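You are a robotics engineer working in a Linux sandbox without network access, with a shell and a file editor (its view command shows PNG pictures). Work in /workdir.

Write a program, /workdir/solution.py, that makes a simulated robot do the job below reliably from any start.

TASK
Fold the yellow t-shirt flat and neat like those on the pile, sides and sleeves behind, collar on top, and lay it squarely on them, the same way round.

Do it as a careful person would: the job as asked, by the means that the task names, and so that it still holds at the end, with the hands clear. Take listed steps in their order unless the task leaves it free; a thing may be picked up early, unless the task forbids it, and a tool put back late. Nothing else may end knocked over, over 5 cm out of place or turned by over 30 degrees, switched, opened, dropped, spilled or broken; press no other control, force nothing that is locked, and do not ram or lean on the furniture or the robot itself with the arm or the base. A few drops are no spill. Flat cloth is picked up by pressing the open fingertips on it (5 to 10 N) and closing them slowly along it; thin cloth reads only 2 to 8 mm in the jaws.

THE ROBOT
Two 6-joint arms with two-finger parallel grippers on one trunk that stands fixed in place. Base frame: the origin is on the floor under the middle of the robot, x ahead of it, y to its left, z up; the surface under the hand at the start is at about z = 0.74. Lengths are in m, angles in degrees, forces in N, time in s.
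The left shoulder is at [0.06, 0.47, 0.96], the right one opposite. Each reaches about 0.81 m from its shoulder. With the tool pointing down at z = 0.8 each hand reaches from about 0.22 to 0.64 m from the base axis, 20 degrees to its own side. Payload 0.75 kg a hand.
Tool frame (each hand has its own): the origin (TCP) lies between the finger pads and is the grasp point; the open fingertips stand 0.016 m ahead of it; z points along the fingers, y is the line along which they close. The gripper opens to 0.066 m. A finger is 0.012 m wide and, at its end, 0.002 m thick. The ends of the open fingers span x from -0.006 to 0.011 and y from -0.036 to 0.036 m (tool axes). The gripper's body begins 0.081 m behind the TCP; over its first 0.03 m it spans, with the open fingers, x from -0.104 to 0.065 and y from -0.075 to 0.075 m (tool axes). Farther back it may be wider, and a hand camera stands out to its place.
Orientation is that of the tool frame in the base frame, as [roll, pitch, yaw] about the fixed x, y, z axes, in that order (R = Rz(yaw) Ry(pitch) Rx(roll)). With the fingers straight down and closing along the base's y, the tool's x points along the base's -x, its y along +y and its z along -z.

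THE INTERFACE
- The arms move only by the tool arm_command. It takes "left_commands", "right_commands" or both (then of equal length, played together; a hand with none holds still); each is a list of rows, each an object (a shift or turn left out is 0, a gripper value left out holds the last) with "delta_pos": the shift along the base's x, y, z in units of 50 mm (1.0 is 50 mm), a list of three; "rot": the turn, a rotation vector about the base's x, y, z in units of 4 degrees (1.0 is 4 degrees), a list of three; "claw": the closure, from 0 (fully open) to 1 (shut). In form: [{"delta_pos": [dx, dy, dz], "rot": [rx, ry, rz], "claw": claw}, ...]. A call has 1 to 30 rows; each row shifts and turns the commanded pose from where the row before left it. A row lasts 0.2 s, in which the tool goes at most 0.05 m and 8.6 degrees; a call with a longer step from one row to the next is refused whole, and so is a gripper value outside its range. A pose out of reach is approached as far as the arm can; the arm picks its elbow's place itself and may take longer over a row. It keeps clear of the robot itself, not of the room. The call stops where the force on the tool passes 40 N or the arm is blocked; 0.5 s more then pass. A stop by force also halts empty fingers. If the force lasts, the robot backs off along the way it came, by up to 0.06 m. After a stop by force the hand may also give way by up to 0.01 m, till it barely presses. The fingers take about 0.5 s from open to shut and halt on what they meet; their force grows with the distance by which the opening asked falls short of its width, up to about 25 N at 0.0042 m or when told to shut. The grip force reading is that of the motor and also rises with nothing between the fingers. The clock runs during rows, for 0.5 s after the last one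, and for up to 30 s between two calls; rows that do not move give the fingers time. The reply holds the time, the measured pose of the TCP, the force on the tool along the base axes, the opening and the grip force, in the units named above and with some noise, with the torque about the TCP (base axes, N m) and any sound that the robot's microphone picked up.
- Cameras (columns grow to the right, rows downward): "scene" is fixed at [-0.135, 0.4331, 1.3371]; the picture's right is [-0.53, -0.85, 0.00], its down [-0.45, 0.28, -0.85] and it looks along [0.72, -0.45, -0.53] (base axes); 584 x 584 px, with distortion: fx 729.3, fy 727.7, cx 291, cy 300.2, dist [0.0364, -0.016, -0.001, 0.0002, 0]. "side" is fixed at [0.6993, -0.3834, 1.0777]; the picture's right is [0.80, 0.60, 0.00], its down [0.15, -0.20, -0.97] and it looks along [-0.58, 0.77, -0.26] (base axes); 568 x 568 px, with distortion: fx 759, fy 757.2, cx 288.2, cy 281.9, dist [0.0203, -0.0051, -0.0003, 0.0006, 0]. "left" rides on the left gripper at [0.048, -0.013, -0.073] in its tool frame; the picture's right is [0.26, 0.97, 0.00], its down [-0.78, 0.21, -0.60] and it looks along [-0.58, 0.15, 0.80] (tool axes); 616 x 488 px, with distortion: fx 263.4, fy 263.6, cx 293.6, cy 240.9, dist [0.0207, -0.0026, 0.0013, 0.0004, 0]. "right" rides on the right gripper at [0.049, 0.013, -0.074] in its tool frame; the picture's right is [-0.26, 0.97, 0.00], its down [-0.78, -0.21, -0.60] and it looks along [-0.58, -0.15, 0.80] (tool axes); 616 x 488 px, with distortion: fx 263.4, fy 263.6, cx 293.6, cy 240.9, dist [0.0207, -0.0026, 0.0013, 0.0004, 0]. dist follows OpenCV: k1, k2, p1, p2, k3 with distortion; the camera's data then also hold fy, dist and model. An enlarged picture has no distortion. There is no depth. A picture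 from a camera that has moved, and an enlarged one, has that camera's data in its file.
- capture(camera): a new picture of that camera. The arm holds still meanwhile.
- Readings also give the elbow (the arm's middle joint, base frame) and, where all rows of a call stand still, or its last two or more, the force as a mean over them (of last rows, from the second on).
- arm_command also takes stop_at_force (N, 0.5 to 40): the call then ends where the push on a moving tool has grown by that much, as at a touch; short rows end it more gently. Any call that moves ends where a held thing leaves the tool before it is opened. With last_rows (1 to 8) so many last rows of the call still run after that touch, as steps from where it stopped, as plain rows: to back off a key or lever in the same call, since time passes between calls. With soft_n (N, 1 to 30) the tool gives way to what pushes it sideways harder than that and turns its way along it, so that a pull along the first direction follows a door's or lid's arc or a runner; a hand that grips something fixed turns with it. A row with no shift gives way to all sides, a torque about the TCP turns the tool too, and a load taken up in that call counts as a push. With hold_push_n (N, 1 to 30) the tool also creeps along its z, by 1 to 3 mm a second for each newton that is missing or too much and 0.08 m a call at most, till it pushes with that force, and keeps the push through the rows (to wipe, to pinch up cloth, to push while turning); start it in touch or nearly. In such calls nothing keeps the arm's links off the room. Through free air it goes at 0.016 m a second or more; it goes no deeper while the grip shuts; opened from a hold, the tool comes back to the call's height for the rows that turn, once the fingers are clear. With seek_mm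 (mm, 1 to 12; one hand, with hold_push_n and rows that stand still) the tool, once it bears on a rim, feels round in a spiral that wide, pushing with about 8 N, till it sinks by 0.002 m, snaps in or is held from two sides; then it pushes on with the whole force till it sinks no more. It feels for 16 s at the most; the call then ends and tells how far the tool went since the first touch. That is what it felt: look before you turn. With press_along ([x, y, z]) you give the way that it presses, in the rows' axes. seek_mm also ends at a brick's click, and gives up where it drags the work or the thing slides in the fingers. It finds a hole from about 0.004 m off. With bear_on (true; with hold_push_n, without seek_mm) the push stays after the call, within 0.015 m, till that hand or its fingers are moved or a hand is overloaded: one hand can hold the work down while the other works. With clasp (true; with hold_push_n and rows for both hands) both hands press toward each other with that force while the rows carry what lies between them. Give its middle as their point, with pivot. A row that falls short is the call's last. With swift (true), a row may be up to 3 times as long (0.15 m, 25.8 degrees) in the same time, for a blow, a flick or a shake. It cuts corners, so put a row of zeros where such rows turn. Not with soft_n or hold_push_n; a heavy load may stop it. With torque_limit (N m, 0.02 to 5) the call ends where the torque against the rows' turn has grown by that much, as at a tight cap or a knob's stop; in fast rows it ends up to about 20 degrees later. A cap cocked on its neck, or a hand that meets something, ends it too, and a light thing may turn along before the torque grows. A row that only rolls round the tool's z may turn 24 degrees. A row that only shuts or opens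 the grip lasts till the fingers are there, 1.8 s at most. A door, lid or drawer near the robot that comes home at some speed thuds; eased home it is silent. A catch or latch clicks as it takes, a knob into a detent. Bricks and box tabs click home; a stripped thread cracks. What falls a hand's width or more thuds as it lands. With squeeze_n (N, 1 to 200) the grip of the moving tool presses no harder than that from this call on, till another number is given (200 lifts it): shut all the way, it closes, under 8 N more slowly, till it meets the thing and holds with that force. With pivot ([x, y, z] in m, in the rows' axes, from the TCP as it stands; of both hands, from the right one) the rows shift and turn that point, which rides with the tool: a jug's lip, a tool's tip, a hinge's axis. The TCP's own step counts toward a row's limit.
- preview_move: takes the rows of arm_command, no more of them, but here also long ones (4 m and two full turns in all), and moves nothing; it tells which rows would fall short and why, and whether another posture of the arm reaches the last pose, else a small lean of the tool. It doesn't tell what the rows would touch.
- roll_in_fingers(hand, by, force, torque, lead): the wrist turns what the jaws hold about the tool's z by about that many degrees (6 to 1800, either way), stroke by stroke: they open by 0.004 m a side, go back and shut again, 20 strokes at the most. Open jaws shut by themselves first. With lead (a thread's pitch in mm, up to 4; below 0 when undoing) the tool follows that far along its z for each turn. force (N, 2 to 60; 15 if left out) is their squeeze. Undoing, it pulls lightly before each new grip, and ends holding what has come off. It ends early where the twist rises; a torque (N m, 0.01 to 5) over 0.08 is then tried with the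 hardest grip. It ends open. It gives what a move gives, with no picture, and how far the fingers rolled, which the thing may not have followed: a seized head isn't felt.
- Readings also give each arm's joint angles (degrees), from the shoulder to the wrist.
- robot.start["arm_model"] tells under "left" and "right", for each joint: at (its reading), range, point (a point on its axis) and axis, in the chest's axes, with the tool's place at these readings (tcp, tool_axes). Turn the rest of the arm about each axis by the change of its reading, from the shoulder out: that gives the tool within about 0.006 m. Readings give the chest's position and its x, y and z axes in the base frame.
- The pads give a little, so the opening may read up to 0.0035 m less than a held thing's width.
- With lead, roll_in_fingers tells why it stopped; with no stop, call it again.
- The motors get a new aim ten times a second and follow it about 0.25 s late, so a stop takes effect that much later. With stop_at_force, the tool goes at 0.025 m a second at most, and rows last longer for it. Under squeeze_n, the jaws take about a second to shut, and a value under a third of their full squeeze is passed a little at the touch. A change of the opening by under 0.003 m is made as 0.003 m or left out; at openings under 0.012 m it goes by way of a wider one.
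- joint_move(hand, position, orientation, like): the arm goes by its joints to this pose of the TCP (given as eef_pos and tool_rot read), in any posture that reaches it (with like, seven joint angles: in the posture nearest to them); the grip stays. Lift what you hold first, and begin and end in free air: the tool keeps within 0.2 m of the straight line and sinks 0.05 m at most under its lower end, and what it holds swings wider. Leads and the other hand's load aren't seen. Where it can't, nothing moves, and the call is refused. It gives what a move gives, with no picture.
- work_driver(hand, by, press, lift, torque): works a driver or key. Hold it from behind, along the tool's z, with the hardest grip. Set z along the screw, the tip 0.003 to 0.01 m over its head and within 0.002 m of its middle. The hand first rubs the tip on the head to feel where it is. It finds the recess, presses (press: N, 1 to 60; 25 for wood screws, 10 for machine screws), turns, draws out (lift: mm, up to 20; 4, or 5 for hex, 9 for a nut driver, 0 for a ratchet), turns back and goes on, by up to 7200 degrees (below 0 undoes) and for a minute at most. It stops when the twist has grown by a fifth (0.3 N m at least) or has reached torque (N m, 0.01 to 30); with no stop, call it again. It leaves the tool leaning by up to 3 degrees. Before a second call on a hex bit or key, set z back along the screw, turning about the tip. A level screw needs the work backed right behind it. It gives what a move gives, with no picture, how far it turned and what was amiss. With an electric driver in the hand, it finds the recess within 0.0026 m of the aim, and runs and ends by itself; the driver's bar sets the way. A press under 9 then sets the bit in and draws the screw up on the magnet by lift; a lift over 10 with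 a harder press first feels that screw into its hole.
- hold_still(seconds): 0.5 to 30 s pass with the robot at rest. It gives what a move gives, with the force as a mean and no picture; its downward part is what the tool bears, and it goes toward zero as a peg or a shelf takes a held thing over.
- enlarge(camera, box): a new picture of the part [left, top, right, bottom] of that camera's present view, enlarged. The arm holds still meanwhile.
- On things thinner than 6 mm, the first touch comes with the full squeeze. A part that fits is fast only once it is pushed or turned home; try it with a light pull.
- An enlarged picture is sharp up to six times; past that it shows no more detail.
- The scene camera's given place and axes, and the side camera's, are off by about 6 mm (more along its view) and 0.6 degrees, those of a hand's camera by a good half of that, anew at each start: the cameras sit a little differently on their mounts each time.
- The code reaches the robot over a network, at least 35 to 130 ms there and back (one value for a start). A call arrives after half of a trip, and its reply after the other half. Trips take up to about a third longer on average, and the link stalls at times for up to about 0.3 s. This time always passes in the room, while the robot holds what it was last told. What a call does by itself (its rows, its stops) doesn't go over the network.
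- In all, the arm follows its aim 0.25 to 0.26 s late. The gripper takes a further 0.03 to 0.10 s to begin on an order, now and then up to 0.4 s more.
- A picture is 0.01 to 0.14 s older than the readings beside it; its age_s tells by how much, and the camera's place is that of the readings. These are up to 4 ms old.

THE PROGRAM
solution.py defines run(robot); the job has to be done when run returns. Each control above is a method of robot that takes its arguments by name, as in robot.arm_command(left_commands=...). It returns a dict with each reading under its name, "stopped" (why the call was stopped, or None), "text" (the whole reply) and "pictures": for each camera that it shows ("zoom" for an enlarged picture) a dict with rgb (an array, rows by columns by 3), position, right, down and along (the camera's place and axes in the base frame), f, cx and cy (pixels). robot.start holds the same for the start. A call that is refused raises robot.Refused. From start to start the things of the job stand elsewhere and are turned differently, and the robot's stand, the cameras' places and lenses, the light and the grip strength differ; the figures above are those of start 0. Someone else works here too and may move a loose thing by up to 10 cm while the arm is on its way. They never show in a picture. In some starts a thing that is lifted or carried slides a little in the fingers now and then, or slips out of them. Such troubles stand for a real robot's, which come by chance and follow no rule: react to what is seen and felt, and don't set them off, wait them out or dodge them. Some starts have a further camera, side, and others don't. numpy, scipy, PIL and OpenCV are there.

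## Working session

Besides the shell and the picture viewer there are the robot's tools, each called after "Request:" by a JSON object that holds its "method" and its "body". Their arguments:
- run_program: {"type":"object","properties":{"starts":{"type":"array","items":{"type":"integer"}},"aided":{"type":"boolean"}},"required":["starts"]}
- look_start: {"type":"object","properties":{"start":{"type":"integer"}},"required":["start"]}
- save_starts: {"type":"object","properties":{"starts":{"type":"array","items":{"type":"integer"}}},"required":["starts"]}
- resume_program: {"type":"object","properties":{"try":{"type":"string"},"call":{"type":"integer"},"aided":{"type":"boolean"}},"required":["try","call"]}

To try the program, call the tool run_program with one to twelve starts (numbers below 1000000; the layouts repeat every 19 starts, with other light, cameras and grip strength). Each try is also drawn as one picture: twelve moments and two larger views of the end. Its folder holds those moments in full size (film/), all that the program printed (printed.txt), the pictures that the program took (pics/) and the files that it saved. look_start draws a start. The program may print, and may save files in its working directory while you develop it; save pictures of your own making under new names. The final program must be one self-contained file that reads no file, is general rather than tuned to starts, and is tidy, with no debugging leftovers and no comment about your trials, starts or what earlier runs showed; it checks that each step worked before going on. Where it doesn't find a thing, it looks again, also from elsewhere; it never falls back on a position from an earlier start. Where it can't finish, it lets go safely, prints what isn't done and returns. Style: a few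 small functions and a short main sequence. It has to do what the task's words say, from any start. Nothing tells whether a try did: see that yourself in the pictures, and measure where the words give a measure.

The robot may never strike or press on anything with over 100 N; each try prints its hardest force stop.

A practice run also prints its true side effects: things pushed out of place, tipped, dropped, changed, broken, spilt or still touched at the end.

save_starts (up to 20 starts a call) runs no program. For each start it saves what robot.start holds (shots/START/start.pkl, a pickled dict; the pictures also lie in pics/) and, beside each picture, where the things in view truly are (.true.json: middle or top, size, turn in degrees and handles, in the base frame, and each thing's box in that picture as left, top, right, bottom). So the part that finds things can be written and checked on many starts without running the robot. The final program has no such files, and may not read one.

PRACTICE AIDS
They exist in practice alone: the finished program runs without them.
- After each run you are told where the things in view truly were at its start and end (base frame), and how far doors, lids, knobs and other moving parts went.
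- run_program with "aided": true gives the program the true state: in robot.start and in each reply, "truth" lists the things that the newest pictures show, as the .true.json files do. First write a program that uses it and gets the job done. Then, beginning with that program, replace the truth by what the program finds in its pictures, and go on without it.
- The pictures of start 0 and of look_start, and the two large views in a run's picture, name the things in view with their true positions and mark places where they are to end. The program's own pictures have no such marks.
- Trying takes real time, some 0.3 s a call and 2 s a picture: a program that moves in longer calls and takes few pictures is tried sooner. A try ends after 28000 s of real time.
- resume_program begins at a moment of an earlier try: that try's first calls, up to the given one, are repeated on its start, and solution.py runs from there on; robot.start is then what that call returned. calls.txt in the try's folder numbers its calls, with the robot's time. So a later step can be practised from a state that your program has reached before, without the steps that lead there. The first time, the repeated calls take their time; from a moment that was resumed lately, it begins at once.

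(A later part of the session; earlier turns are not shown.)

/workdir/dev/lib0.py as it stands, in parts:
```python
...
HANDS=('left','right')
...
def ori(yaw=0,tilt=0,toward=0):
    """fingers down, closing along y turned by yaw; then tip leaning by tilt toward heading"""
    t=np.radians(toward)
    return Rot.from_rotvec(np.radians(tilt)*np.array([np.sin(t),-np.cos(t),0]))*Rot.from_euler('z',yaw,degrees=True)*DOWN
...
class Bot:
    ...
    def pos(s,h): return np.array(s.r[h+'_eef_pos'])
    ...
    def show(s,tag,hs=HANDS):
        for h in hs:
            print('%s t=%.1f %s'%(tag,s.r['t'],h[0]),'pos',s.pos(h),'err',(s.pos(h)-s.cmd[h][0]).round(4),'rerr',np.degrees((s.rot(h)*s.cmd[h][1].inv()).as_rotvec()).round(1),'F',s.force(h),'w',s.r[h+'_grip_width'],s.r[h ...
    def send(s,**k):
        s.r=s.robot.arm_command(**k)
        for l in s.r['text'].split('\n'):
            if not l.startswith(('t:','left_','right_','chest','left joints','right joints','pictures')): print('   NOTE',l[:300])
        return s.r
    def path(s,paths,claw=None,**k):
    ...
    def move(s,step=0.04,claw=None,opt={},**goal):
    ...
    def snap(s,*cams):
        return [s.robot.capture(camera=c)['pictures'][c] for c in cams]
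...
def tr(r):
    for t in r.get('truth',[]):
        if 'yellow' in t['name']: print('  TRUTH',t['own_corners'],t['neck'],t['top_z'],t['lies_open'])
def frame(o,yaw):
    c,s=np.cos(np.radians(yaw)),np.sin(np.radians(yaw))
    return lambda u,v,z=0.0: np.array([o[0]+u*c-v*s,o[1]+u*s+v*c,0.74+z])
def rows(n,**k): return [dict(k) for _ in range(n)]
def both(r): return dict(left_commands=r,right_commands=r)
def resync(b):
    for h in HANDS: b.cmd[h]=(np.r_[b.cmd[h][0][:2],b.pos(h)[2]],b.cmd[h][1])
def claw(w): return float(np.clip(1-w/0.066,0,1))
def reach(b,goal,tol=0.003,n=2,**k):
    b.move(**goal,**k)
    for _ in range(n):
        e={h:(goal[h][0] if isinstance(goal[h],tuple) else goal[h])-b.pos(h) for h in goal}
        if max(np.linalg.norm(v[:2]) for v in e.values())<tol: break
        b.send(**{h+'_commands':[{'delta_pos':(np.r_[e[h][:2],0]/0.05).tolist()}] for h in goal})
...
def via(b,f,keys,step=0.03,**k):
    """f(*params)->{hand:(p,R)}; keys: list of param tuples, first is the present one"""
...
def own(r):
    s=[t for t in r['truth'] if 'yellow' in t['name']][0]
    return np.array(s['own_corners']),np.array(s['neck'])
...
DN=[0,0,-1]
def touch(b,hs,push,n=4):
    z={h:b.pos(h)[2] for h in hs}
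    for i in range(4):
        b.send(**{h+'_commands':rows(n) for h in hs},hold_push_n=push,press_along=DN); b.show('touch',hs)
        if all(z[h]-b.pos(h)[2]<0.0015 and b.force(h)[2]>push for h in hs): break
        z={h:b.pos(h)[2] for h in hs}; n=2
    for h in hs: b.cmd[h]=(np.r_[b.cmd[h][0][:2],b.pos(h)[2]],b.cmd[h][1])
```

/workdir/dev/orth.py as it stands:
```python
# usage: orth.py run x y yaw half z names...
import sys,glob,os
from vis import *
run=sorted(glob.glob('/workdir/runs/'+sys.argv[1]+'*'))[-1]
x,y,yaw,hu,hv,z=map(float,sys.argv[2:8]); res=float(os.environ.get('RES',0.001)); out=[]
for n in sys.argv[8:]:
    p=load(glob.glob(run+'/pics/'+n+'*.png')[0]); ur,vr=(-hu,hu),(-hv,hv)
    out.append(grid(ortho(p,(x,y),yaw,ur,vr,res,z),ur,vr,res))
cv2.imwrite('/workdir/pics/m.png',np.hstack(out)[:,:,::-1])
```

```bash
cd /workdir/dev; cat ../runs/013_start7/printed.txt | head -40; python3 mont.py last 4 480 scene,side 67
```

```text
  TRUTH [[0.479, -0.164, 0.758], [0.407, -0.159, 0.758], [0.55, 0.135, 0.765], [0.455, 0.194, 0.745]] [0.532, 0.252, 0.742] 0.766 0.53
above t=76.3 l pos [0.5168 0.2113 0.8209] err [-0.0082  0.0059  0.0109] rerr [-0.7  2.6 -0.3] F [-6.9  3.8 -0.3] w 0.0093 0.0 
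above t=76.3 r pos [ 0.4819 -0.0791  0.8083] err [-0.0034 -0.0023 -0.0017] rerr [-0.1  0.3  0.3] F [-8.2 -5.9  1.1] w 0.0102 0.1 
low t=78.9 l pos [0.5251 0.2053 0.7685] err [ 0.0001 -0.0001  0.0105] rerr [-0.8  2.4 -0.6] F [-6.4  3.5  1.7] w 0.0093 0.2 
low t=78.9 r pos [ 0.4856 -0.0757  0.7592] err [0.0003 0.0011 0.0012] rerr [ 0.3 -0.1  0.1] F [-3.4 -1.7  3.8] w 0.0101 0.1 
touch t=80.3 l pos [0.5256 0.2051 0.7618] err [ 0.0006 -0.0003  0.0038] rerr [-0.8  2.4 -0.5] F [-2.9  1.4  2.1] w 0.0093 0.1 
touch t=80.3 r pos [ 0.4856 -0.0757  0.7592] err [0.0003 0.0011 0.0012] rerr [ 0.3 -0.1  0. ] F [-2.5 -2.8  5.5] w 0.0101 0.0 
touch t=81.3 l pos [0.5261 0.2047 0.7599] err [ 0.0011 -0.0007  0.0019] rerr [-0.9  2.3 -0.5] F [-4.2  2.8  5.1] w 0.0091 0.0 
touch t=81.3 r pos [ 0.4857 -0.0757  0.7591] err [0.0004 0.0011 0.0011] rerr [ 0.3 -0.1  0. ] F [-3.7 -2.2  5.7] w 0.0101 0.1 
touch t=82.3 l pos [0.5261 0.2046 0.7598] err [ 0.0011 -0.0008  0.0018] rerr [-0.9  2.3 -0.5] F [-3.9  2.1  4.8] w 0.0091 0.1 
touch t=82.3 r pos [ 0.4857 -0.0757  0.7591] err [0.0004 0.0011 0.0011] rerr [ 0.3 -0.1  0. ] F [-3.3 -1.9  5.4] w 0.0101 0.1 
dragged t=87.8 l pos [ 0.32   -0.0435  0.7585] err [ 0.0069  0.0023 -0.0013] rerr [-0.9 -1.4 -0.3] F [-2.7  9.6  6.1] w 0.0094 0.3 
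dragged t=87.8 r pos [ 0.6077 -0.0399  0.7644] err [ 0.0058 -0.0042  0.0053] rerr [ 0.1  1.3 -0.2] F [-5.7 -5.4  5.5] w 0.0099 0.0 
  TRUTH [[0.694, -0.021, 0.758], [0.699, -0.095, 0.758], [0.387, -0.002, 0.765], [0.346, -0.105, 0.745]] [0.275, -0.041, 0.742] 0.766 0.52
up t=89.0 l pos [ 0.3153 -0.0429  0.8238] err [ 0.0022  0.0029 -0.0247] rerr [ 1.3 -0.3 -0.4] F [ 0.4 -1.6 -3.1] w 0.0093 0.0 
up t=89.0 r pos [ 0.6016 -0.0384  0.8222] err [-0.0003 -0.0027 -0.0322] rerr [-1.8  3.4  0.4] F [ 1.3  0.4 -3.2] w 0.0102 0.0 
  TRUTH [[0.692, -0.02, 0.758], [0.699, -0.094, 0.758], [0.386, -0.002, 0.765], [0.343, -0.104, 0.745]] [0.273, -0.037, 0.742] 0.766 0.52
low t=96.8 l pos [0.2898 0.0422 0.7601] err [0.0094 0.0039 0.0021] rerr [-1.1  0.1 -1.2] F [ 1.3 16.4 12.6] w 0.0454 0.3 
low t=96.8 r pos [ 0.2937 -0.1183  0.7627] err [ 0.0081 -0.0067  0.0047] rerr [ 0.6  0.7 -5. ] F [  7.7 -18.6  10.2] w 0.0454 1.7 
touch t=98.2 l pos [0.2889 0.0427 0.7603] err [0.0085 0.0044 0.0023] rerr [-0.9 -0.  -1.4] F [ 1.9 14.9  7.7] w 0.0458 1.7 
touch t=98.2 r pos [ 0.2925 -0.1184  0.7629] err [ 0.0069 -0.0068  0.0049] rerr [ 0.5  0.7 -5. ] F [  7.  -16.7   8.8] w 0.0454 1.5 
pinch t=100.3 l pos [0.2844 0.044  0.7596] err [ 0.004   0.0057 -0.0007] rerr [-0.4  0.6 -1.3] F [-1.6 19.9  6.6] w 0.0035 32.9 
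pinch t=100.3 r pos [ 0.2892 -0.1193  0.762 ] err [ 0.0036 -0.0077 -0.0009] rerr [ 0.1  1.1 -4.8] F [  4.9 -20.2  10. ] w 0.0037 33.3 
top t=103.4 l pos [0.2774 0.0448 1.0011] err [ 0.007   0.0068 -0.0089] rerr [ 0.8  1.  -1.4] F [-2.3 23.  -4.2] w 0.0034 32.5 
top t=103.4 r pos [ 0.2795 -0.121   1.0026] err [ 0.0039 -0.009  -0.0074] rerr [-1.   1.5 -5.4] F [  2.  -23.7  -2. ] w 0.0037 32.7 
  TRUTH [[0.508, -0.033, 0.757], [0.514, -0.104, 0.759], [0.308, -0.009, 0.922], [0.294, -0.099, 0.95]] [0.268, -0.033, 0.995] 1.006 0.31
E 0.243
mid t=106.1 l pos [0.4252 0.0483 0.8853] err [-0.0081  0.0047 -0.0047] rerr [ 0.1  1.3 -1.5] F [-8.1 14.9 -1.2] w 0.0034 32.7 
mid t=106.1 r pos [ 0.4289 -0.1166  0.8877] err [-0.0096 -0.0103 -0.0023] rerr [-0.5  1.7 -4.4] F [ -3.1 -13.6   0.5] w 0.0037 32.7 
  TRUTH [[0.506, -0.033, 0.758], [0.512, -0.104, 0.759], [0.448, -0.008, 0.797], [0.437, -0.093, 0.833]] [0.415, -0.029, 0.879] 0.89 0.26
end t=108.1 l pos [0.4992 0.0503 0.7752] err [-0.014   0.0039 -0.0048] rerr [ 0.   2.2 -1.6] F [-8.  10.8  1.9] w 0.0035 33.0 
end t=108.1 r pos [ 0.5013 -0.1109  0.7774] err [-0.0172 -0.0074 -0.0026] rerr [-0.3  1.9 -3.1] F [ -3.8 -10.1   5.5] w 0.0037 32.8 
  TRUTH [[0.505, -0.038, 0.748], [0.514, -0.098, 0.747], [0.461, -0.017, 0.748], [0.487, -0.088, 0.749]] [0.489, -0.028, 0.774] 0.783 0.24
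open t=114.0 l pos [0.5006 0.0495 0.7748] err [-0.0126  0.0031 -0.0052] rerr [-0.2  2.  -1.6] F [-7.5  9.5 -0.4] w 0.0254 0.1 
open t=114.0 r pos [ 0.503  -0.1102  0.7768] err [-0.0155 -0.0067 -0.0032] rerr [ 0.1  1.6 -3. ] F [-1.1 -7.4  2. ] w 0.0246 0.1 
  TRUTH [[0.506, -0.038, 0.747], [0.513, -0.1, 0.75], [0.462, -0.018, 0.749], [0.487, -0.089, 0.755]] [0.545, -0.028, 0.742] 0.78 0.28
MARK 118.8 [{'name': 'yellow t-shirt', 'centre': [0.433, -0.043, 0.753], 'corners': [[0.344, -0.145, 0.749], [0.549, -0.104, 0.765], [0.536, 0.055, 0.741], [0.333, 0.04, 0.746]], 'top_z': 0.78, 'own_corners': [[0.506, -0.038, 0.747], [0.513, -0.1, 0.75], [0.462, -0.018, 0.749], [0.487, -0.089, 0.755]], 'lies_open': 0.28, 'neck': [0.545, -0.028, 0.742]}, {'name': 'folded red t-shirt', 'centre': [0.358, -0.32, 0.771], 'size': [0.189, 0.229, 0.021], 'yaw': -85.0, 'tilt': 0, 'foot_top_z': [0.761, 0.782]}, {'name': 'folded teal t-shirt', 'centre': [0.358, -0.315, 0.75], 'size': [0.189, 0.229, 0.021], 'yaw': -88.0, 'tilt': 0, 'foot_top_z': [0.738, 0.762]}]
wall 224.63390231132507
/workdir/runs/013_start7 11 (1440, 1920, 3)
```

View /workdir/pics/m.png

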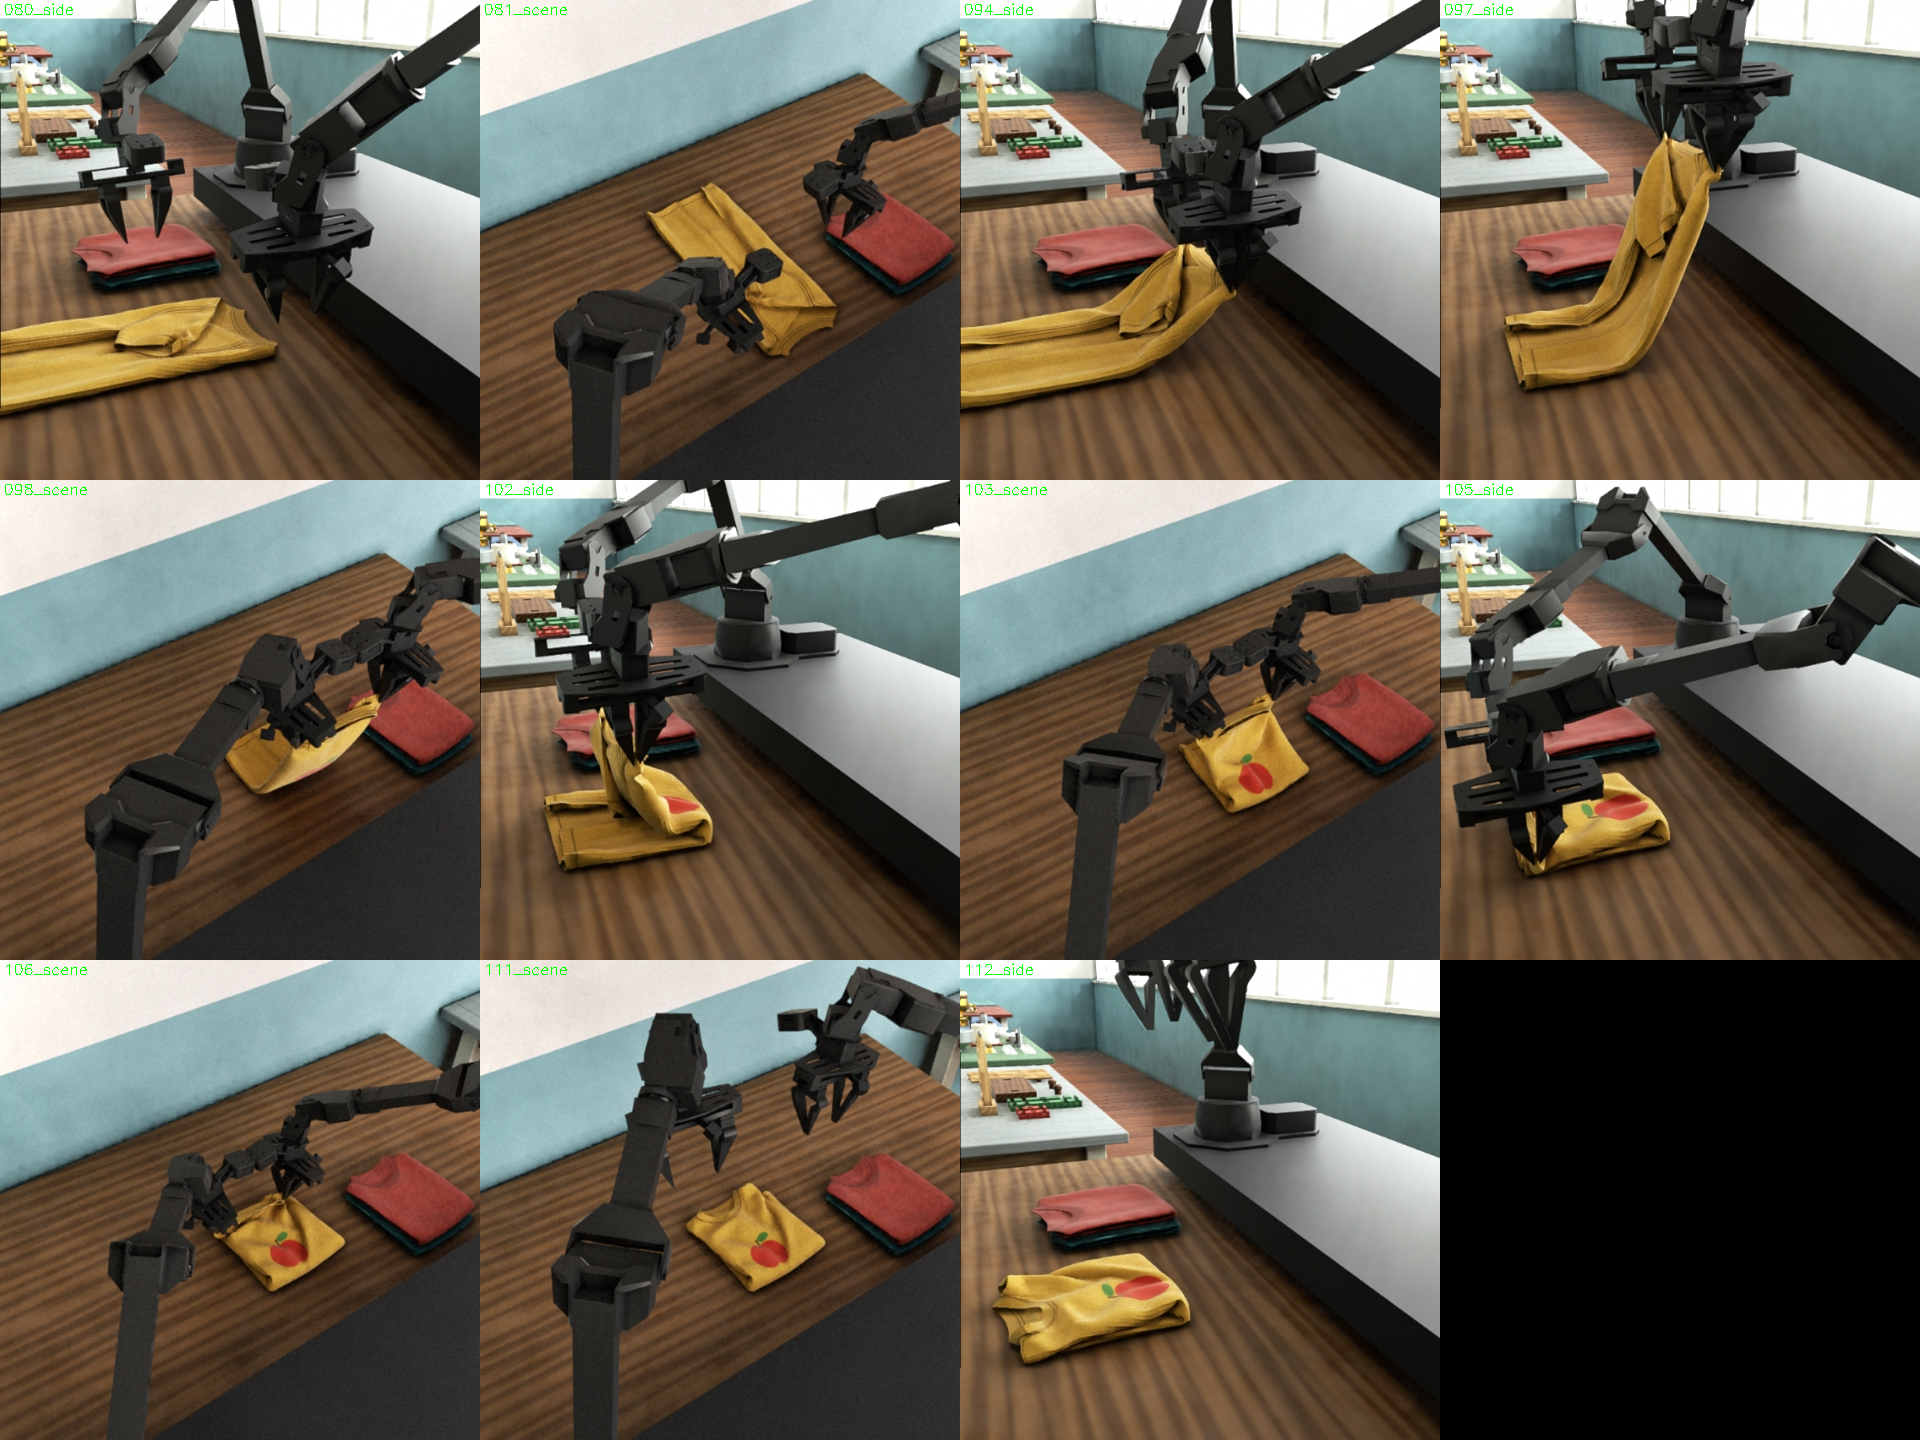

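```bash
cd /workdir/dev; ls ../runs/013_start7/pics/*.png | tail -24 | xargs -n1 basename | tr '\n' ' '; RES=0.0005 python3 orth.py 013 0.435 -0.04 0 0.16 0.15 0.765 111 112 113 114; cp ../pics/m.png ../pics/a.png; python3 mont.py last 3 616 left,right 80 102; cat ../runs/013_start7/calls.txt | tail -44 | tr '\n' ';'
```

```text
067_right.png 080_side.png 081_scene.png 083_left.png 084_right.png 090_left.png 091_right.png 094_side.png 097_side.png 098_scene.png 099_left.png 100_right.png 102_side.png 103_scene.png 105_side.png 106_scene.png 111_scene.png 112_side.png 113_left.png 114_right.png /workdir/runs/013_start7 6 (976, 1848, 3)
50 72.7 s capture;51 72.8 s capture;52 76.3 s arm_command;53 77.3 s arm_command;54 78.1 s arm_command;55 78.9 s arm_command;56 80.3 s arm_command;57 81.3 s arm_command;58 82.3 s arm_command;59 87.8 s arm_command;60 89.0 s arm_command;61 92.2 s arm_command;62 92.3 s capture;63 92.4 s capture;64 93.8 s arm_command;65 93.9 s capture;66 94.0 s capture;67 95.1 s arm_command;68 95.9 s arm_command;69 96.8 s arm_command;70 98.2 s arm_command;71 98.3 s capture;72 98.5 s capture;73 100.3 s arm_command;74 101.7 s arm_command;75 101.8 s capture;76 103.4 s arm_command;77 103.5 s capture;78 103.6 s capture;79 103.8 s capture;80 103.9 s capture;81 106.1 s arm_command;82 106.2 s capture;83 106.3 s capture;84 108.1 s arm_command;85 108.2 s capture;86 108.3 s capture;87 114.0 s arm_command;88 115.8 s arm_command;89 118.8 s arm_command;90 118.9 s capture;91 119.0 s capture;92 119.1 s capture;93 119.2 s capture;
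```

View /workdir/pics/a.png

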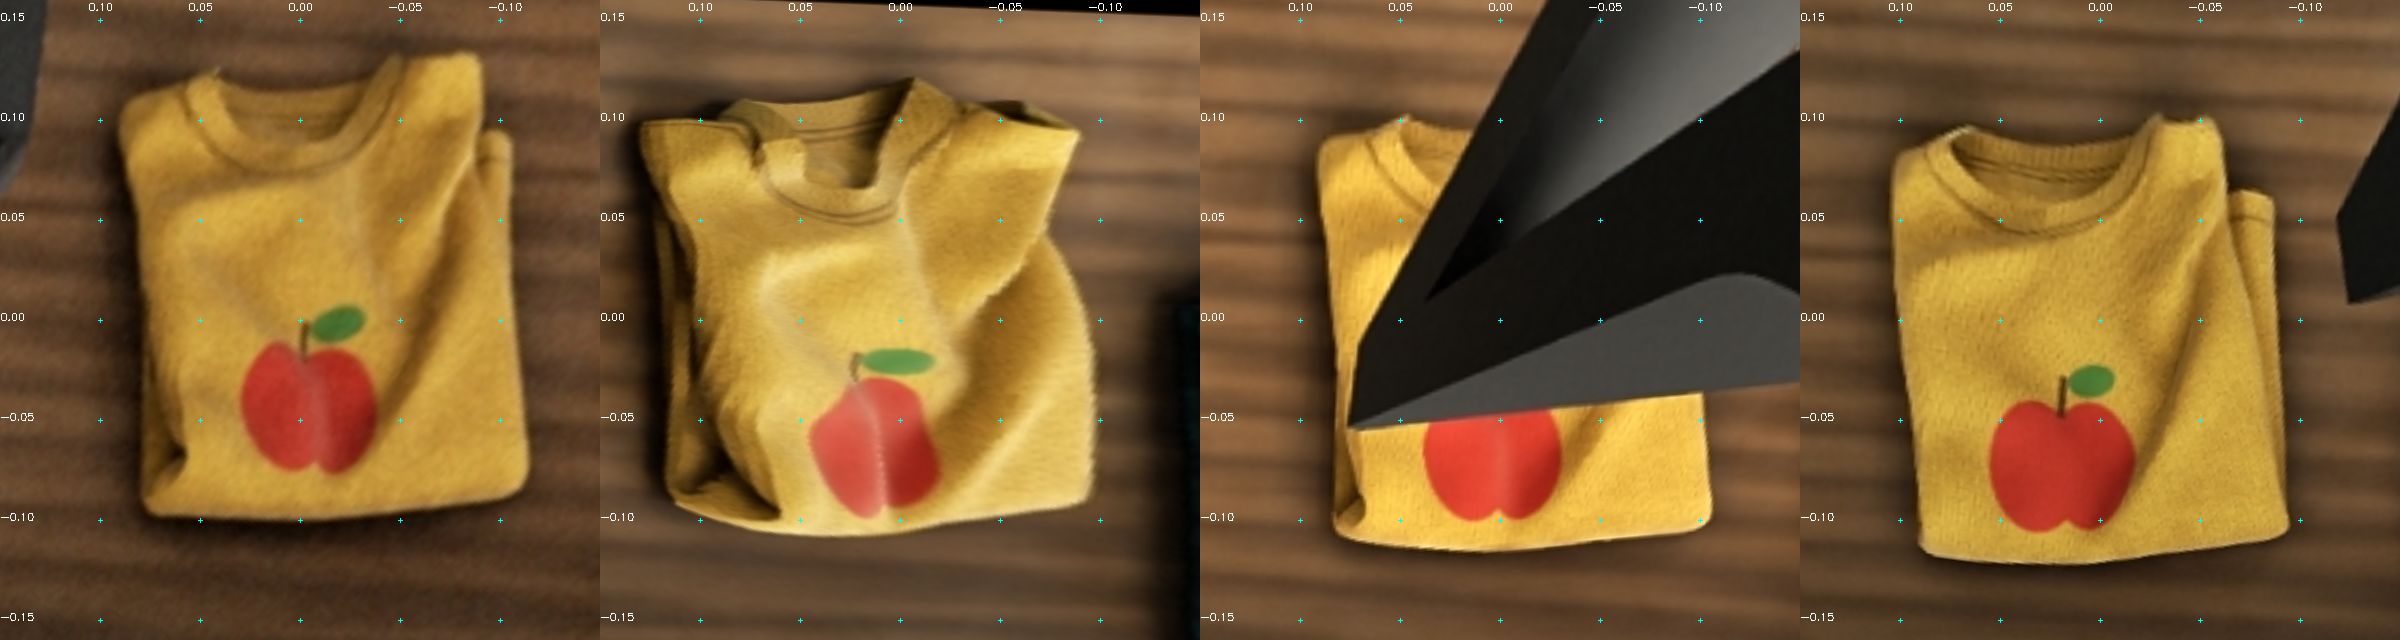

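View /workdir/pics/m.png

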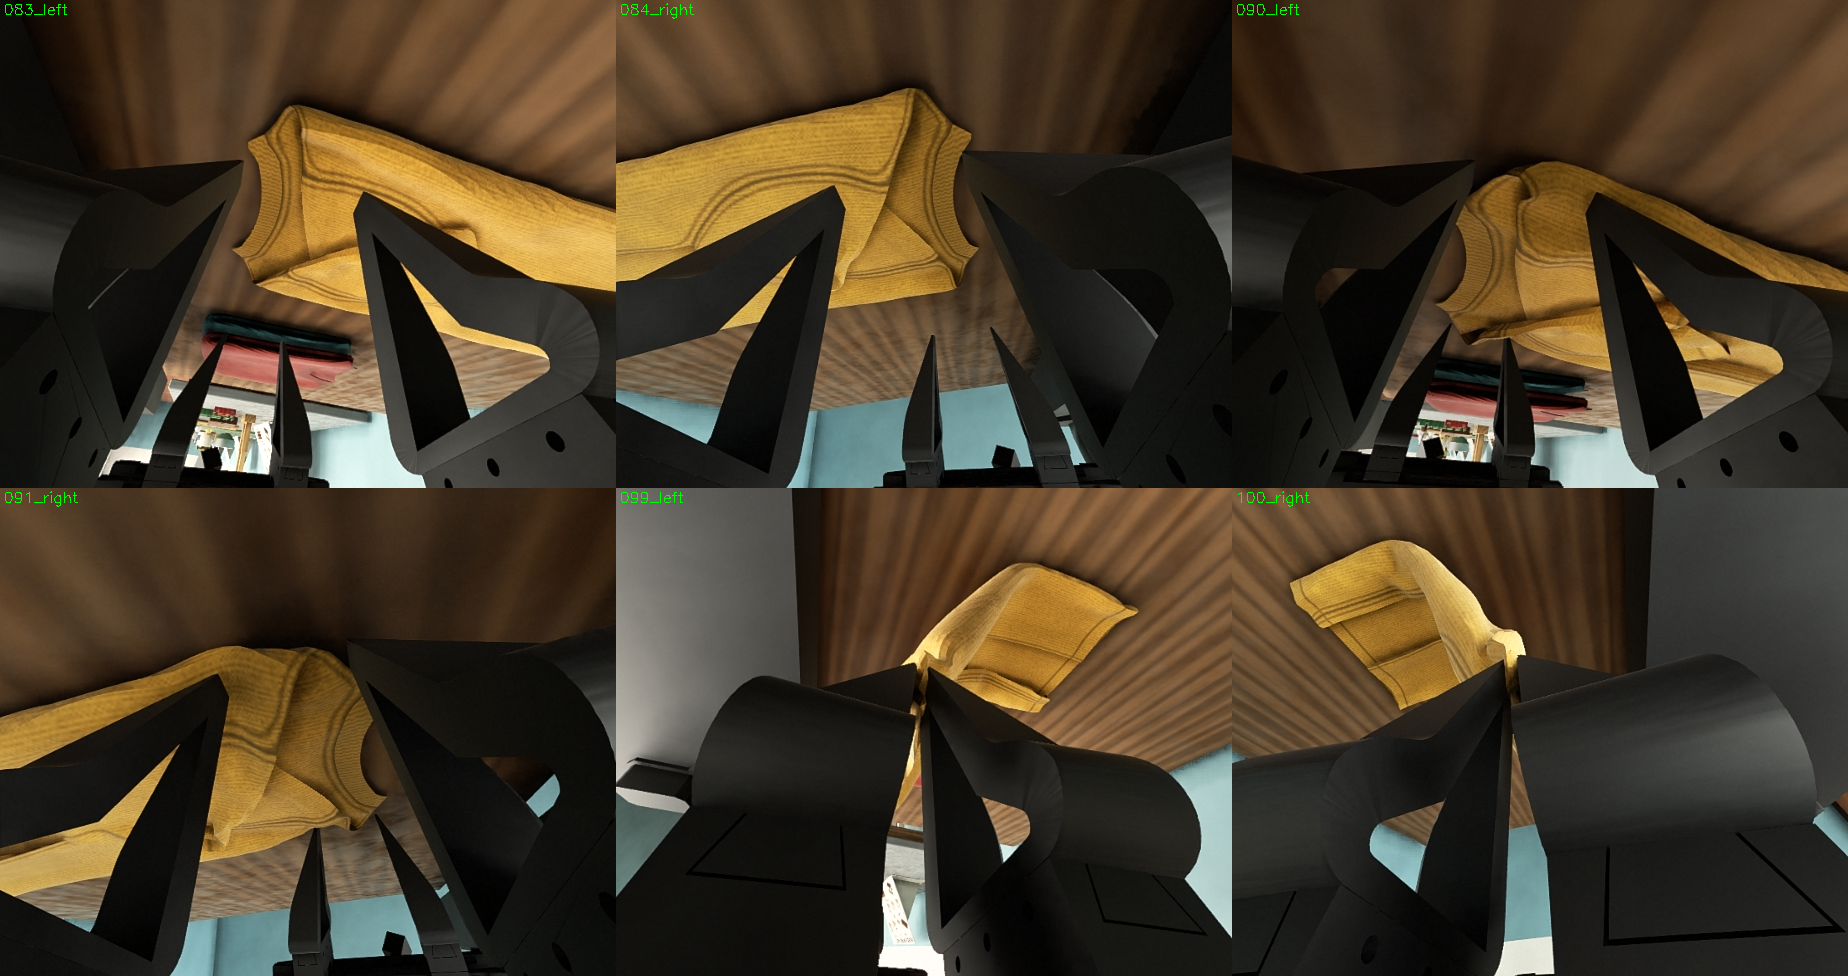

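```bash
cd /workdir/dev; python3 - <<'EOF'
import cv2,numpy as np
R='/workdir/runs/013_start7/pics/'
def c(n,x,y,w=300): return cv2.resize(cv2.imread(R+n+'.png')[y:y+w,x:x+w],(700,700),interpolation=cv2.INTER_CUBIC)
cv2.imwrite('/workdir/pics/m.png',np.vstack([np.hstack([c('080_side',0,230,330),c('097_side',50,140,340),c('102_side',30,210)]),np.hstack([c('105_side',30,260),c('112_side',0,260),c('111_scene',200,200,240)])]))
EOF
```

```text
(no output)
```

View /workdir/pics/m.png

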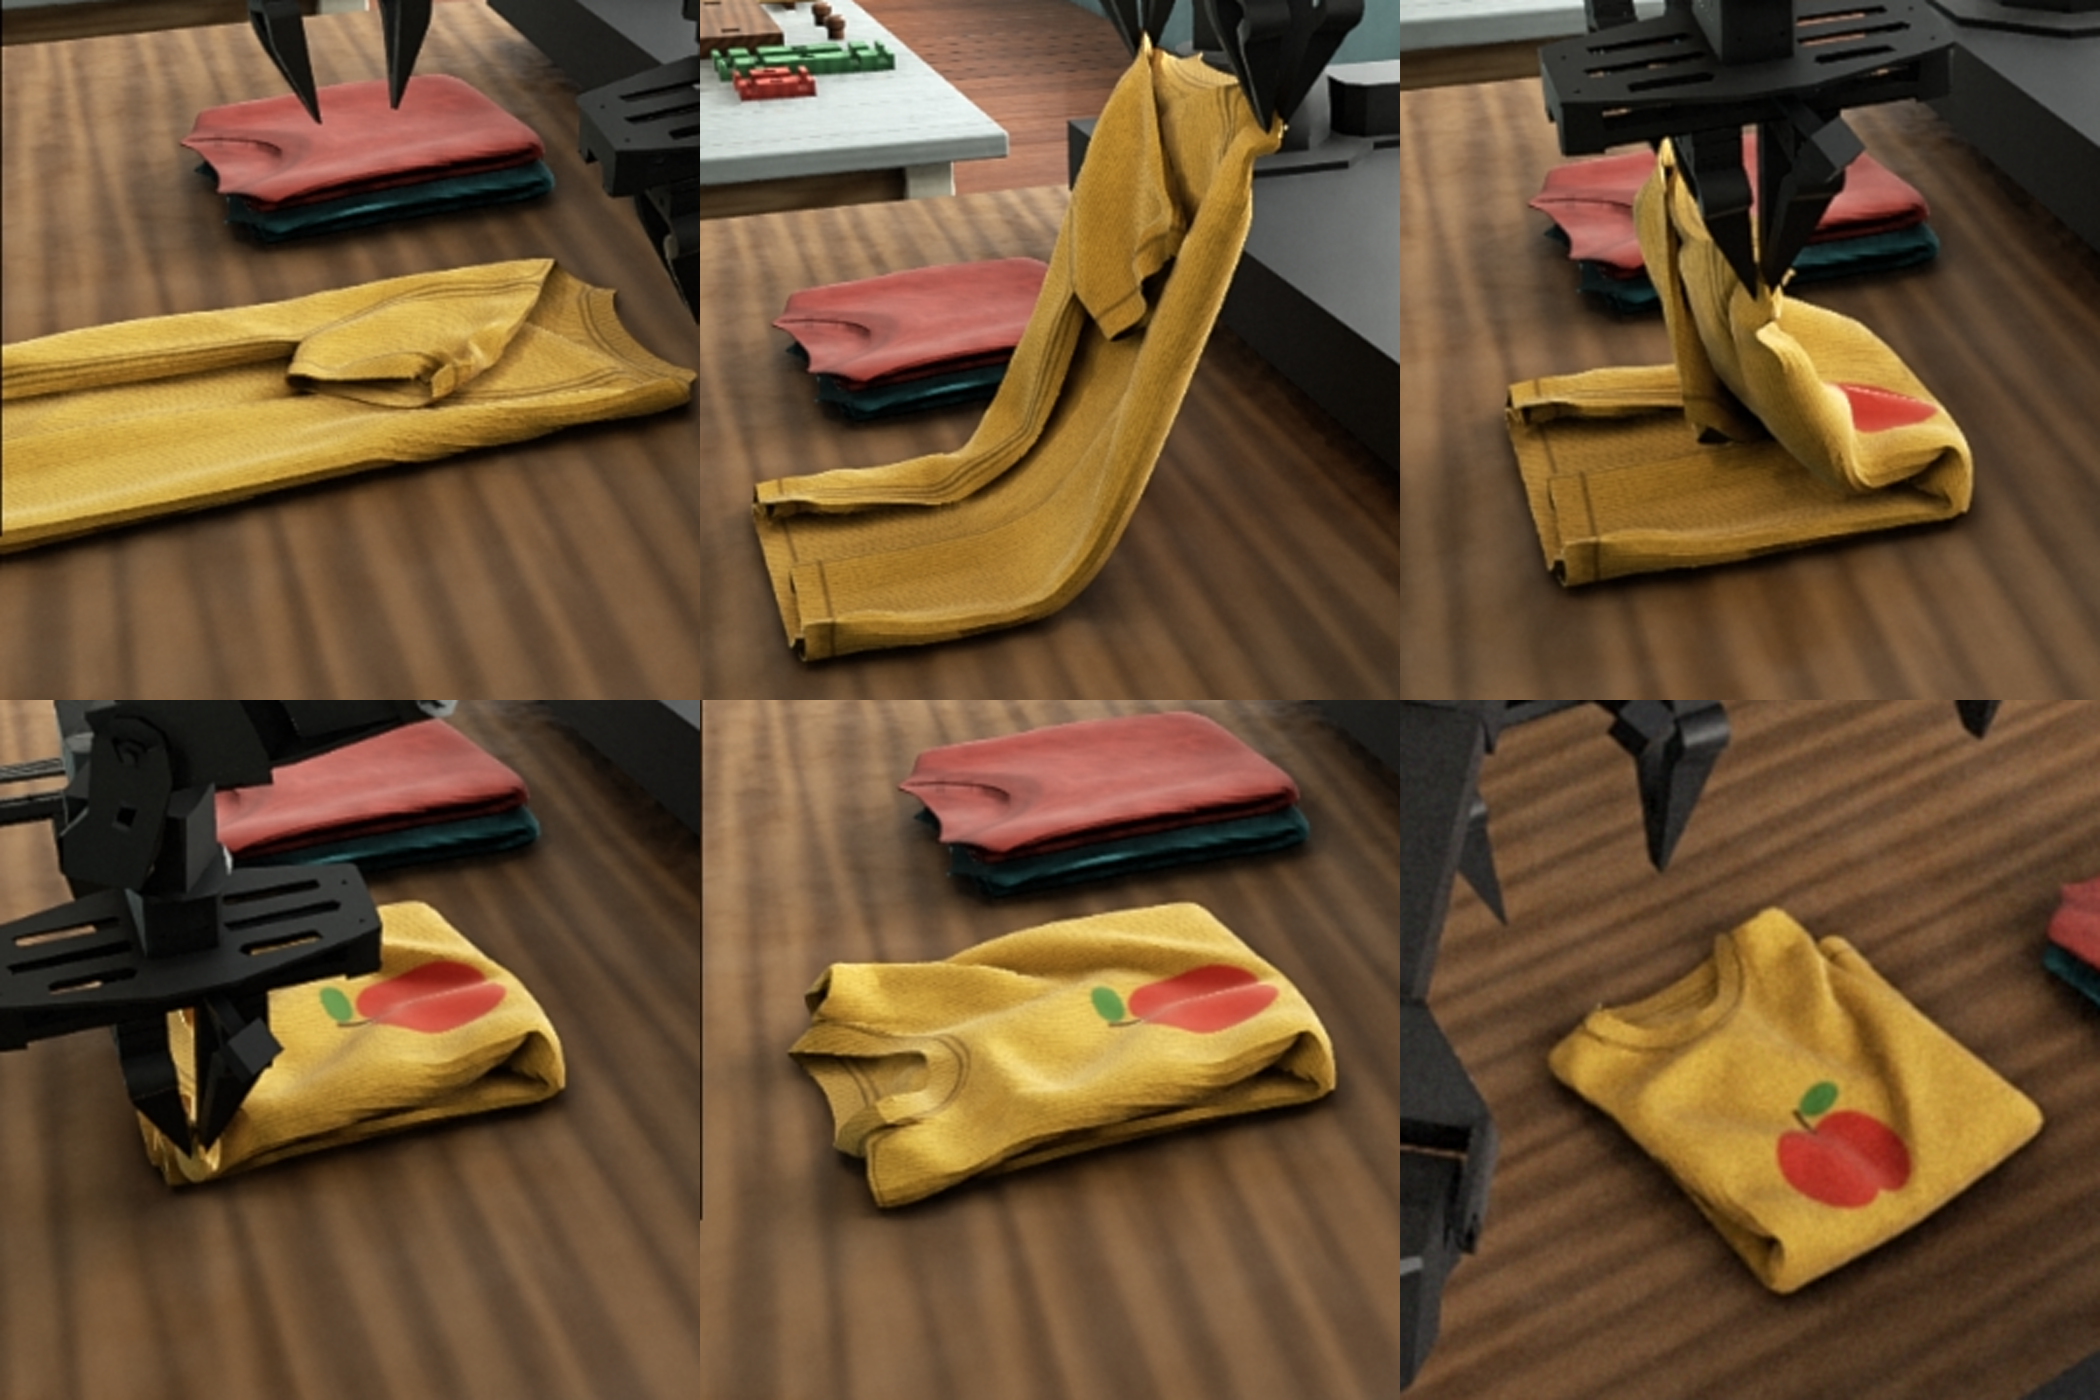

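```bash
cd /workdir/dev; cat > e10.py <<'EOF'
def rect(r):
    s=[t for t in r['truth'] if 'yellow' in t['name']][0]; print('  RECT',s['corners'],s['top_z'],s['centre']); return np.array(s['corners'])
def run(robot):
    t0=time.time()
    b=Bot(robot); tr(b.r)
    c0,y0=np.array([0.502,0.042]),82.
    c1,y1=np.array([0.48,-0.04]),182.
    def F(s):
        c=c0+(c1-c0)*s*s; y=y0+(y1-y0)*s
        return frame(c,y),y
    def g(s,z):
        P,y=F(s); k=0.002*min(1,4*s)
        return {'left':(P(0.165+k,0,z),ori(y-180)),'right':(P(-0.12-k,0,z),ori(y-90))}
    G=g(0,0.07); b.move(claw=0.85,step=0.05,**G); b.show('above')
    reach(b,g(0,0.018)); b.show('low')
    touch(b,HANDS,3)
    z0={h:b.cmd[h][0][2]-0.74 for h in HANDS}
    b.path({h:[g(s,z0[h])[h] for s in np.linspace(0,1,25)[1:]] for h in HANDS},hold_push_n=3,press_along=DN); b.show('dragged')
    tr(b.r); resync(b)
    b.move(**{h:b.cmd[h][0]+[0,0,0.09] for h in HANDS}); b.show('up')
    oc,neck=own(b.r); hem=(oc[0]+oc[1])/2; psi=-1.
    O=np.array([neck[0],neck[1]]); F=frame(O,psi)
    def f(a,h,span=0.155):
        return {'left':(F(a,span/2,h),ori(psi-90,27,psi-90)),'right':(F(a,-span/2,h),ori(psi+90,27,psi+90))}
    G=f(0.01,0.08,0.2)
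    b.move(left=G['left'],right=(G['right'][0]+[0.1,-0.03,0],G['right'][1]),claw=claw(0.04))
    b.move(**f(0.012,0.06))
    reach(b,f(0.012,0.018)); b.show('low'); touch(b,HANDS,5); b.snap('left','right')
    b.send(**both(rows(1,claw=1)),hold_push_n=5,press_along=DN); b.show('pinch'); resync(b)
    S=0.165
    via(b,f,[(0.012,0.02,0.155),(0.02,0.13,S),(0.0,0.27,S)],step=0.04); b.show('top'); b.snap('side'); tr(b.r)
    oc,neck=own(b.r); E=((oc[0]+oc[1])/2)[0]-O[0]+0.02; print('E',E)
    via(b,f,[(0.0,0.27,S),(E-0.215,0.245,S),(E-0.185,0.17,S)],step=0.03); b.snap('side'); tr(b.r)
    via(b,f,[(E-0.185,0.17,S),(E-0.12,0.105,S)],step=0.03); b.show('mid'); b.snap('side'); tr(b.r)
    via(b,f,[(E-0.12,0.105,S),(E-0.02,0.06,S),(E+0.005,0.045,S)],step=0.025); b.show('end'); b.snap('side'); tr(b.r)
    via(b,f,[(E+0.005,0.045,S),(E+0.011,0.045,S)],step=0.002,claw=claw(0.025)); b.show('open')
    via(b,f,[(E+0.011,0.045,S),(E+0.03,0.08,S),(E,0.15,0.26)])
    b.move(claw=0.85,left=([0.36,0.25,1.0],ori(-30)),right=([0.36,-0.08,1.05],ori(10,-15,20)))
    b.snap('scene','side','right'); tr(b.r); C=rect(b.r); print('MARK',b.r['t'])
    c=C.mean(0); x0=C[:,0].min()
    for v in (0.07,0.0,-0.07):
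        for z in (0.075,0.008,0.075):
            b.move(right=([x0+0.022,c[1]+v,0.74+z],ori(90)),step=0.05)
            if z<0.02: b.show('pat',['right'])
    b.move(right=([0.36,-0.08,1.05],ori(10,-15,20)),claw=claw(0.06))
    b.snap('scene','side'); C=rect(b.r)
    c=C.mean(0); yr=np.sort(C[:,1])[:2].mean()
    def f(x,y,h,psi,tilt): return {'right':(np.array([x,y,0.74+h]),ori(psi,tilt,psi+90))}
    x,y=c[0],yr+0.012
    b.move(**f(x,y-0.01,0.09,0,30))
    reach(b,f(x,y,0.035,0,30)); b.show('over',['right']); touch(b,['right'],3); b.snap('right','side')
    b.send(right_commands=rows(1,claw=1),hold_push_n=3,press_along=DN); b.show('pinch',['right']); b.snap('right','side')
    p=b.pos('right'); b.cmd['right']=(np.r_[b.cmd['right'][0][:2],p[2]-0.006],b.cmd['right'][1])
    via(b,f,[(x,y,p[2]-0.746,0,30),(x-0.02,y-0.02,0.07,0,45),(0.385,-0.20,0.105,3,55)],step=0.02); b.show('lift',['right']); b.snap('side','scene'); tr(b.r)
    via(b,f,[(0.385,-0.20,0.105,3,55),(0.36,-0.30,0.09,5,55)],step=0.02); b.show('mid',['right']); b.snap('side','scene'); tr(b.r)
    via(b,f,[(0.36,-0.30,0.09,5,55),(0.366,-0.405,0.07,5,50)],step=0.02); b.show('end',['right']); b.snap('side','scene'); tr(b.r)
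    via(b,f,[(0.366,-0.405,0.07,5,50),(0.366,-0.411,0.07,5,50)],step=0.002,claw=claw(0.035))
    via(b,f,[(0.366,-0.411,0.07,5,50),(0.37,-0.455,0.085,5,50),(0.37,-0.47,0.17,5,30)],step=0.02)
    b.move(claw=0,right=([0.33,-0.33,1.05],ori(10,-15,0)))
    b.snap('side','scene','right'); print(b.r['truth'])
    print('wall',time.time()-t0)
EOF
cat lib0.py e10.py > ../solution.py
```

```text
(no output)
```

Request:
{"method": "resume_program", "body": {"try": "011_start7", "call": 51, "aided": true}}

```text
start 7: the program ran to its end; ended at 147 s after 67 calls; force stops 0; side effects: none; picture: runs/014_start7/film.png
truly, at the start (base frame, m): yellow t-shirt middle [0.467, 0.076, 0.742], its own corners (two of the hem, then the upper outer ends) [[0.277, 0.289, 0.742], [0.205, -0.036, 0.742], [0.524, -0.196, 0.743], [0.634, 0.297, 0.743]], the middle of its top edge [0.665, 0.031, 0.742], 100% lying open; folded red t-shirt middle [0.358, -0.32, 0.771], turned -85.0 degrees; folded teal t-shirt middle [0.358, -0.315, 0.75], turned -88.0 degrees
truly, at the end (base frame, m): yellow t-shirt middle [0.349, -0.31, 0.797], its own corners (two of the hem, then the upper outer ends) [[0.444, -0.287, 0.791], [0.424, -0.334, 0.783], [0.321, -0.343, 0.801], [0.37, -0.345, 0.791]], the middle of its top edge [0.44, -0.302, 0.791], 24% lying open; folded red t-shirt middle [0.358, -0.335, 0.771], turned -84.0 degrees; folded teal t-shirt middle [0.358, -0.318, 0.75], turned -87.0 degrees
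537, -0.144, 0.752], [0.557, 0.043, 0.742], [0.399, 0.054, 0.75], [0.349, -0.13, 0.766]] 0.79 [0.45, -0.048, 0.755]
MARK 111.9
pat t=116.2 r pos [0.3689 0.0246 0.7585] err [-0.0021 -0.0012  0.0105] rerr [ 1.2  0.6 -0.3] F [-6.2 -9.1 20.9] w 0.0086 0.1 
pat t=119.3 r pos [ 0.3695 -0.0475  0.7599] err [-0.0015 -0.0033  0.0119] rerr [ 1.3  0.4 -0.5] F [-5.9 -8.  24.7] w 0.009 0.2 
pat t=122.3 r pos [ 0.3728 -0.1138  0.7637] err [0.0018 0.0005 0.0157] rerr [ 1.6 -0.  -0.3] F [-8.1 -9.4 29.8] w 0.0091 0.2 
  RECT [[0.537, -0.144, 0.751], [0.56, 0.043, 0.742], [0.398, 0.056, 0.75], [0.338, -0.121, 0.752]] 0.786 [0.447, -0.047, 0.753]
over t=130.4 r pos [ 0.4598 -0.1198  0.7743] err [ 0.0015  0.0007 -0.0007] rerr [ 1.2 -0.  -1.4] F [-6.3 -5.7 12.6] w 0.0594 0.0 
touch t=131.8 r pos [ 0.4594 -0.1199  0.7744] err [ 0.0011  0.0006 -0.0006] rerr [ 0.9  0.1 -1. ] F [0.4 0.4 6.5] w 0.0592 0.0 
pinch t=134.1 r pos [ 0.4575 -0.1205  0.7697] err [-0.0008  0.     -0.0047] rerr [ 0.7  0.3 -0.7] F [-2.4 -1.2  5.7] w 0.008 27.8 
lift t=136.7 r pos [ 0.3847 -0.1974  0.841 ] err [-0.0003  0.0026 -0.004 ] rerr [ 0.   1.1 -0.5] F [ 4.3  2.1 -2.9] w 0.0078 26.8 
  TRUTH [[0.477, -0.141, 0.76], [0.445, -0.187, 0.774], [0.348, -0.145, 0.802], [0.397, -0.158, 0.8]] [0.465, -0.145, 0.769] 0.848 0.21
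mid t=138.9 r pos [ 0.3598 -0.2966  0.8303] err [-0.0002  0.0034  0.0003] rerr [ 0.5  1.1 -0.8] F [ 3.5  1.4 -4. ] w 0.0078 27.5 
  TRUTH [[0.448, -0.203, 0.78], [0.424, -0.24, 0.784], [0.321, -0.237, 0.806], [0.369, -0.244, 0.801]] [0.442, -0.211, 0.79] 0.837 0.21
end t=141.0 r pos [ 0.3639 -0.4021  0.8165] err [-0.0021  0.0029  0.0065] rerr [ 1.2  0.6 -0.8] F [-2.9  2.   1.3] w 0.0078 27.2 
  TRUTH [[0.444, -0.288, 0.792], [0.424, -0.334, 0.784], [0.323, -0.346, 0.8], [0.37, -0.345, 0.792]] [0.439, -0.304, 0.792] 0.835 0.24
[{'name': 'yellow t-shirt', 'centre': [0.349, -0.31, 0.797], 'corners': [[0.273, -0.371, 0.813], [0.431, -0.405, 0.782], [0.447, -0.212, 0.772], [0.285, -0.215, 0.776]], 'top_z': 0.834, 'own_corners': [[0.444, -0.287, 0.791], [0.424, -0.334, 0.783], [0.321, -0.343, 0.801], [0.37, -0.345, 0.791]], 'lies_open': 0.24, 'neck': [0.44, -0.302, 0.791]}, {'name': 'folded red t-shirt', 'centre': [0.358, -0.335, 0.771], 'size': [0.189, 0.229, 0.021], 'yaw': -84.0, 'tilt': 0, 'foot_top_z': [0.761, 0.782]}, {'name': 'folded teal t-shirt', 'centre': [0.358, -0.318, 0.75], 'size': [0.189, 0.229, 0.021], 'yaw': -87.0, 'tilt': 0, 'foot_top_z': [0.738, 0.762]}]
wall 598.5798854827881
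```

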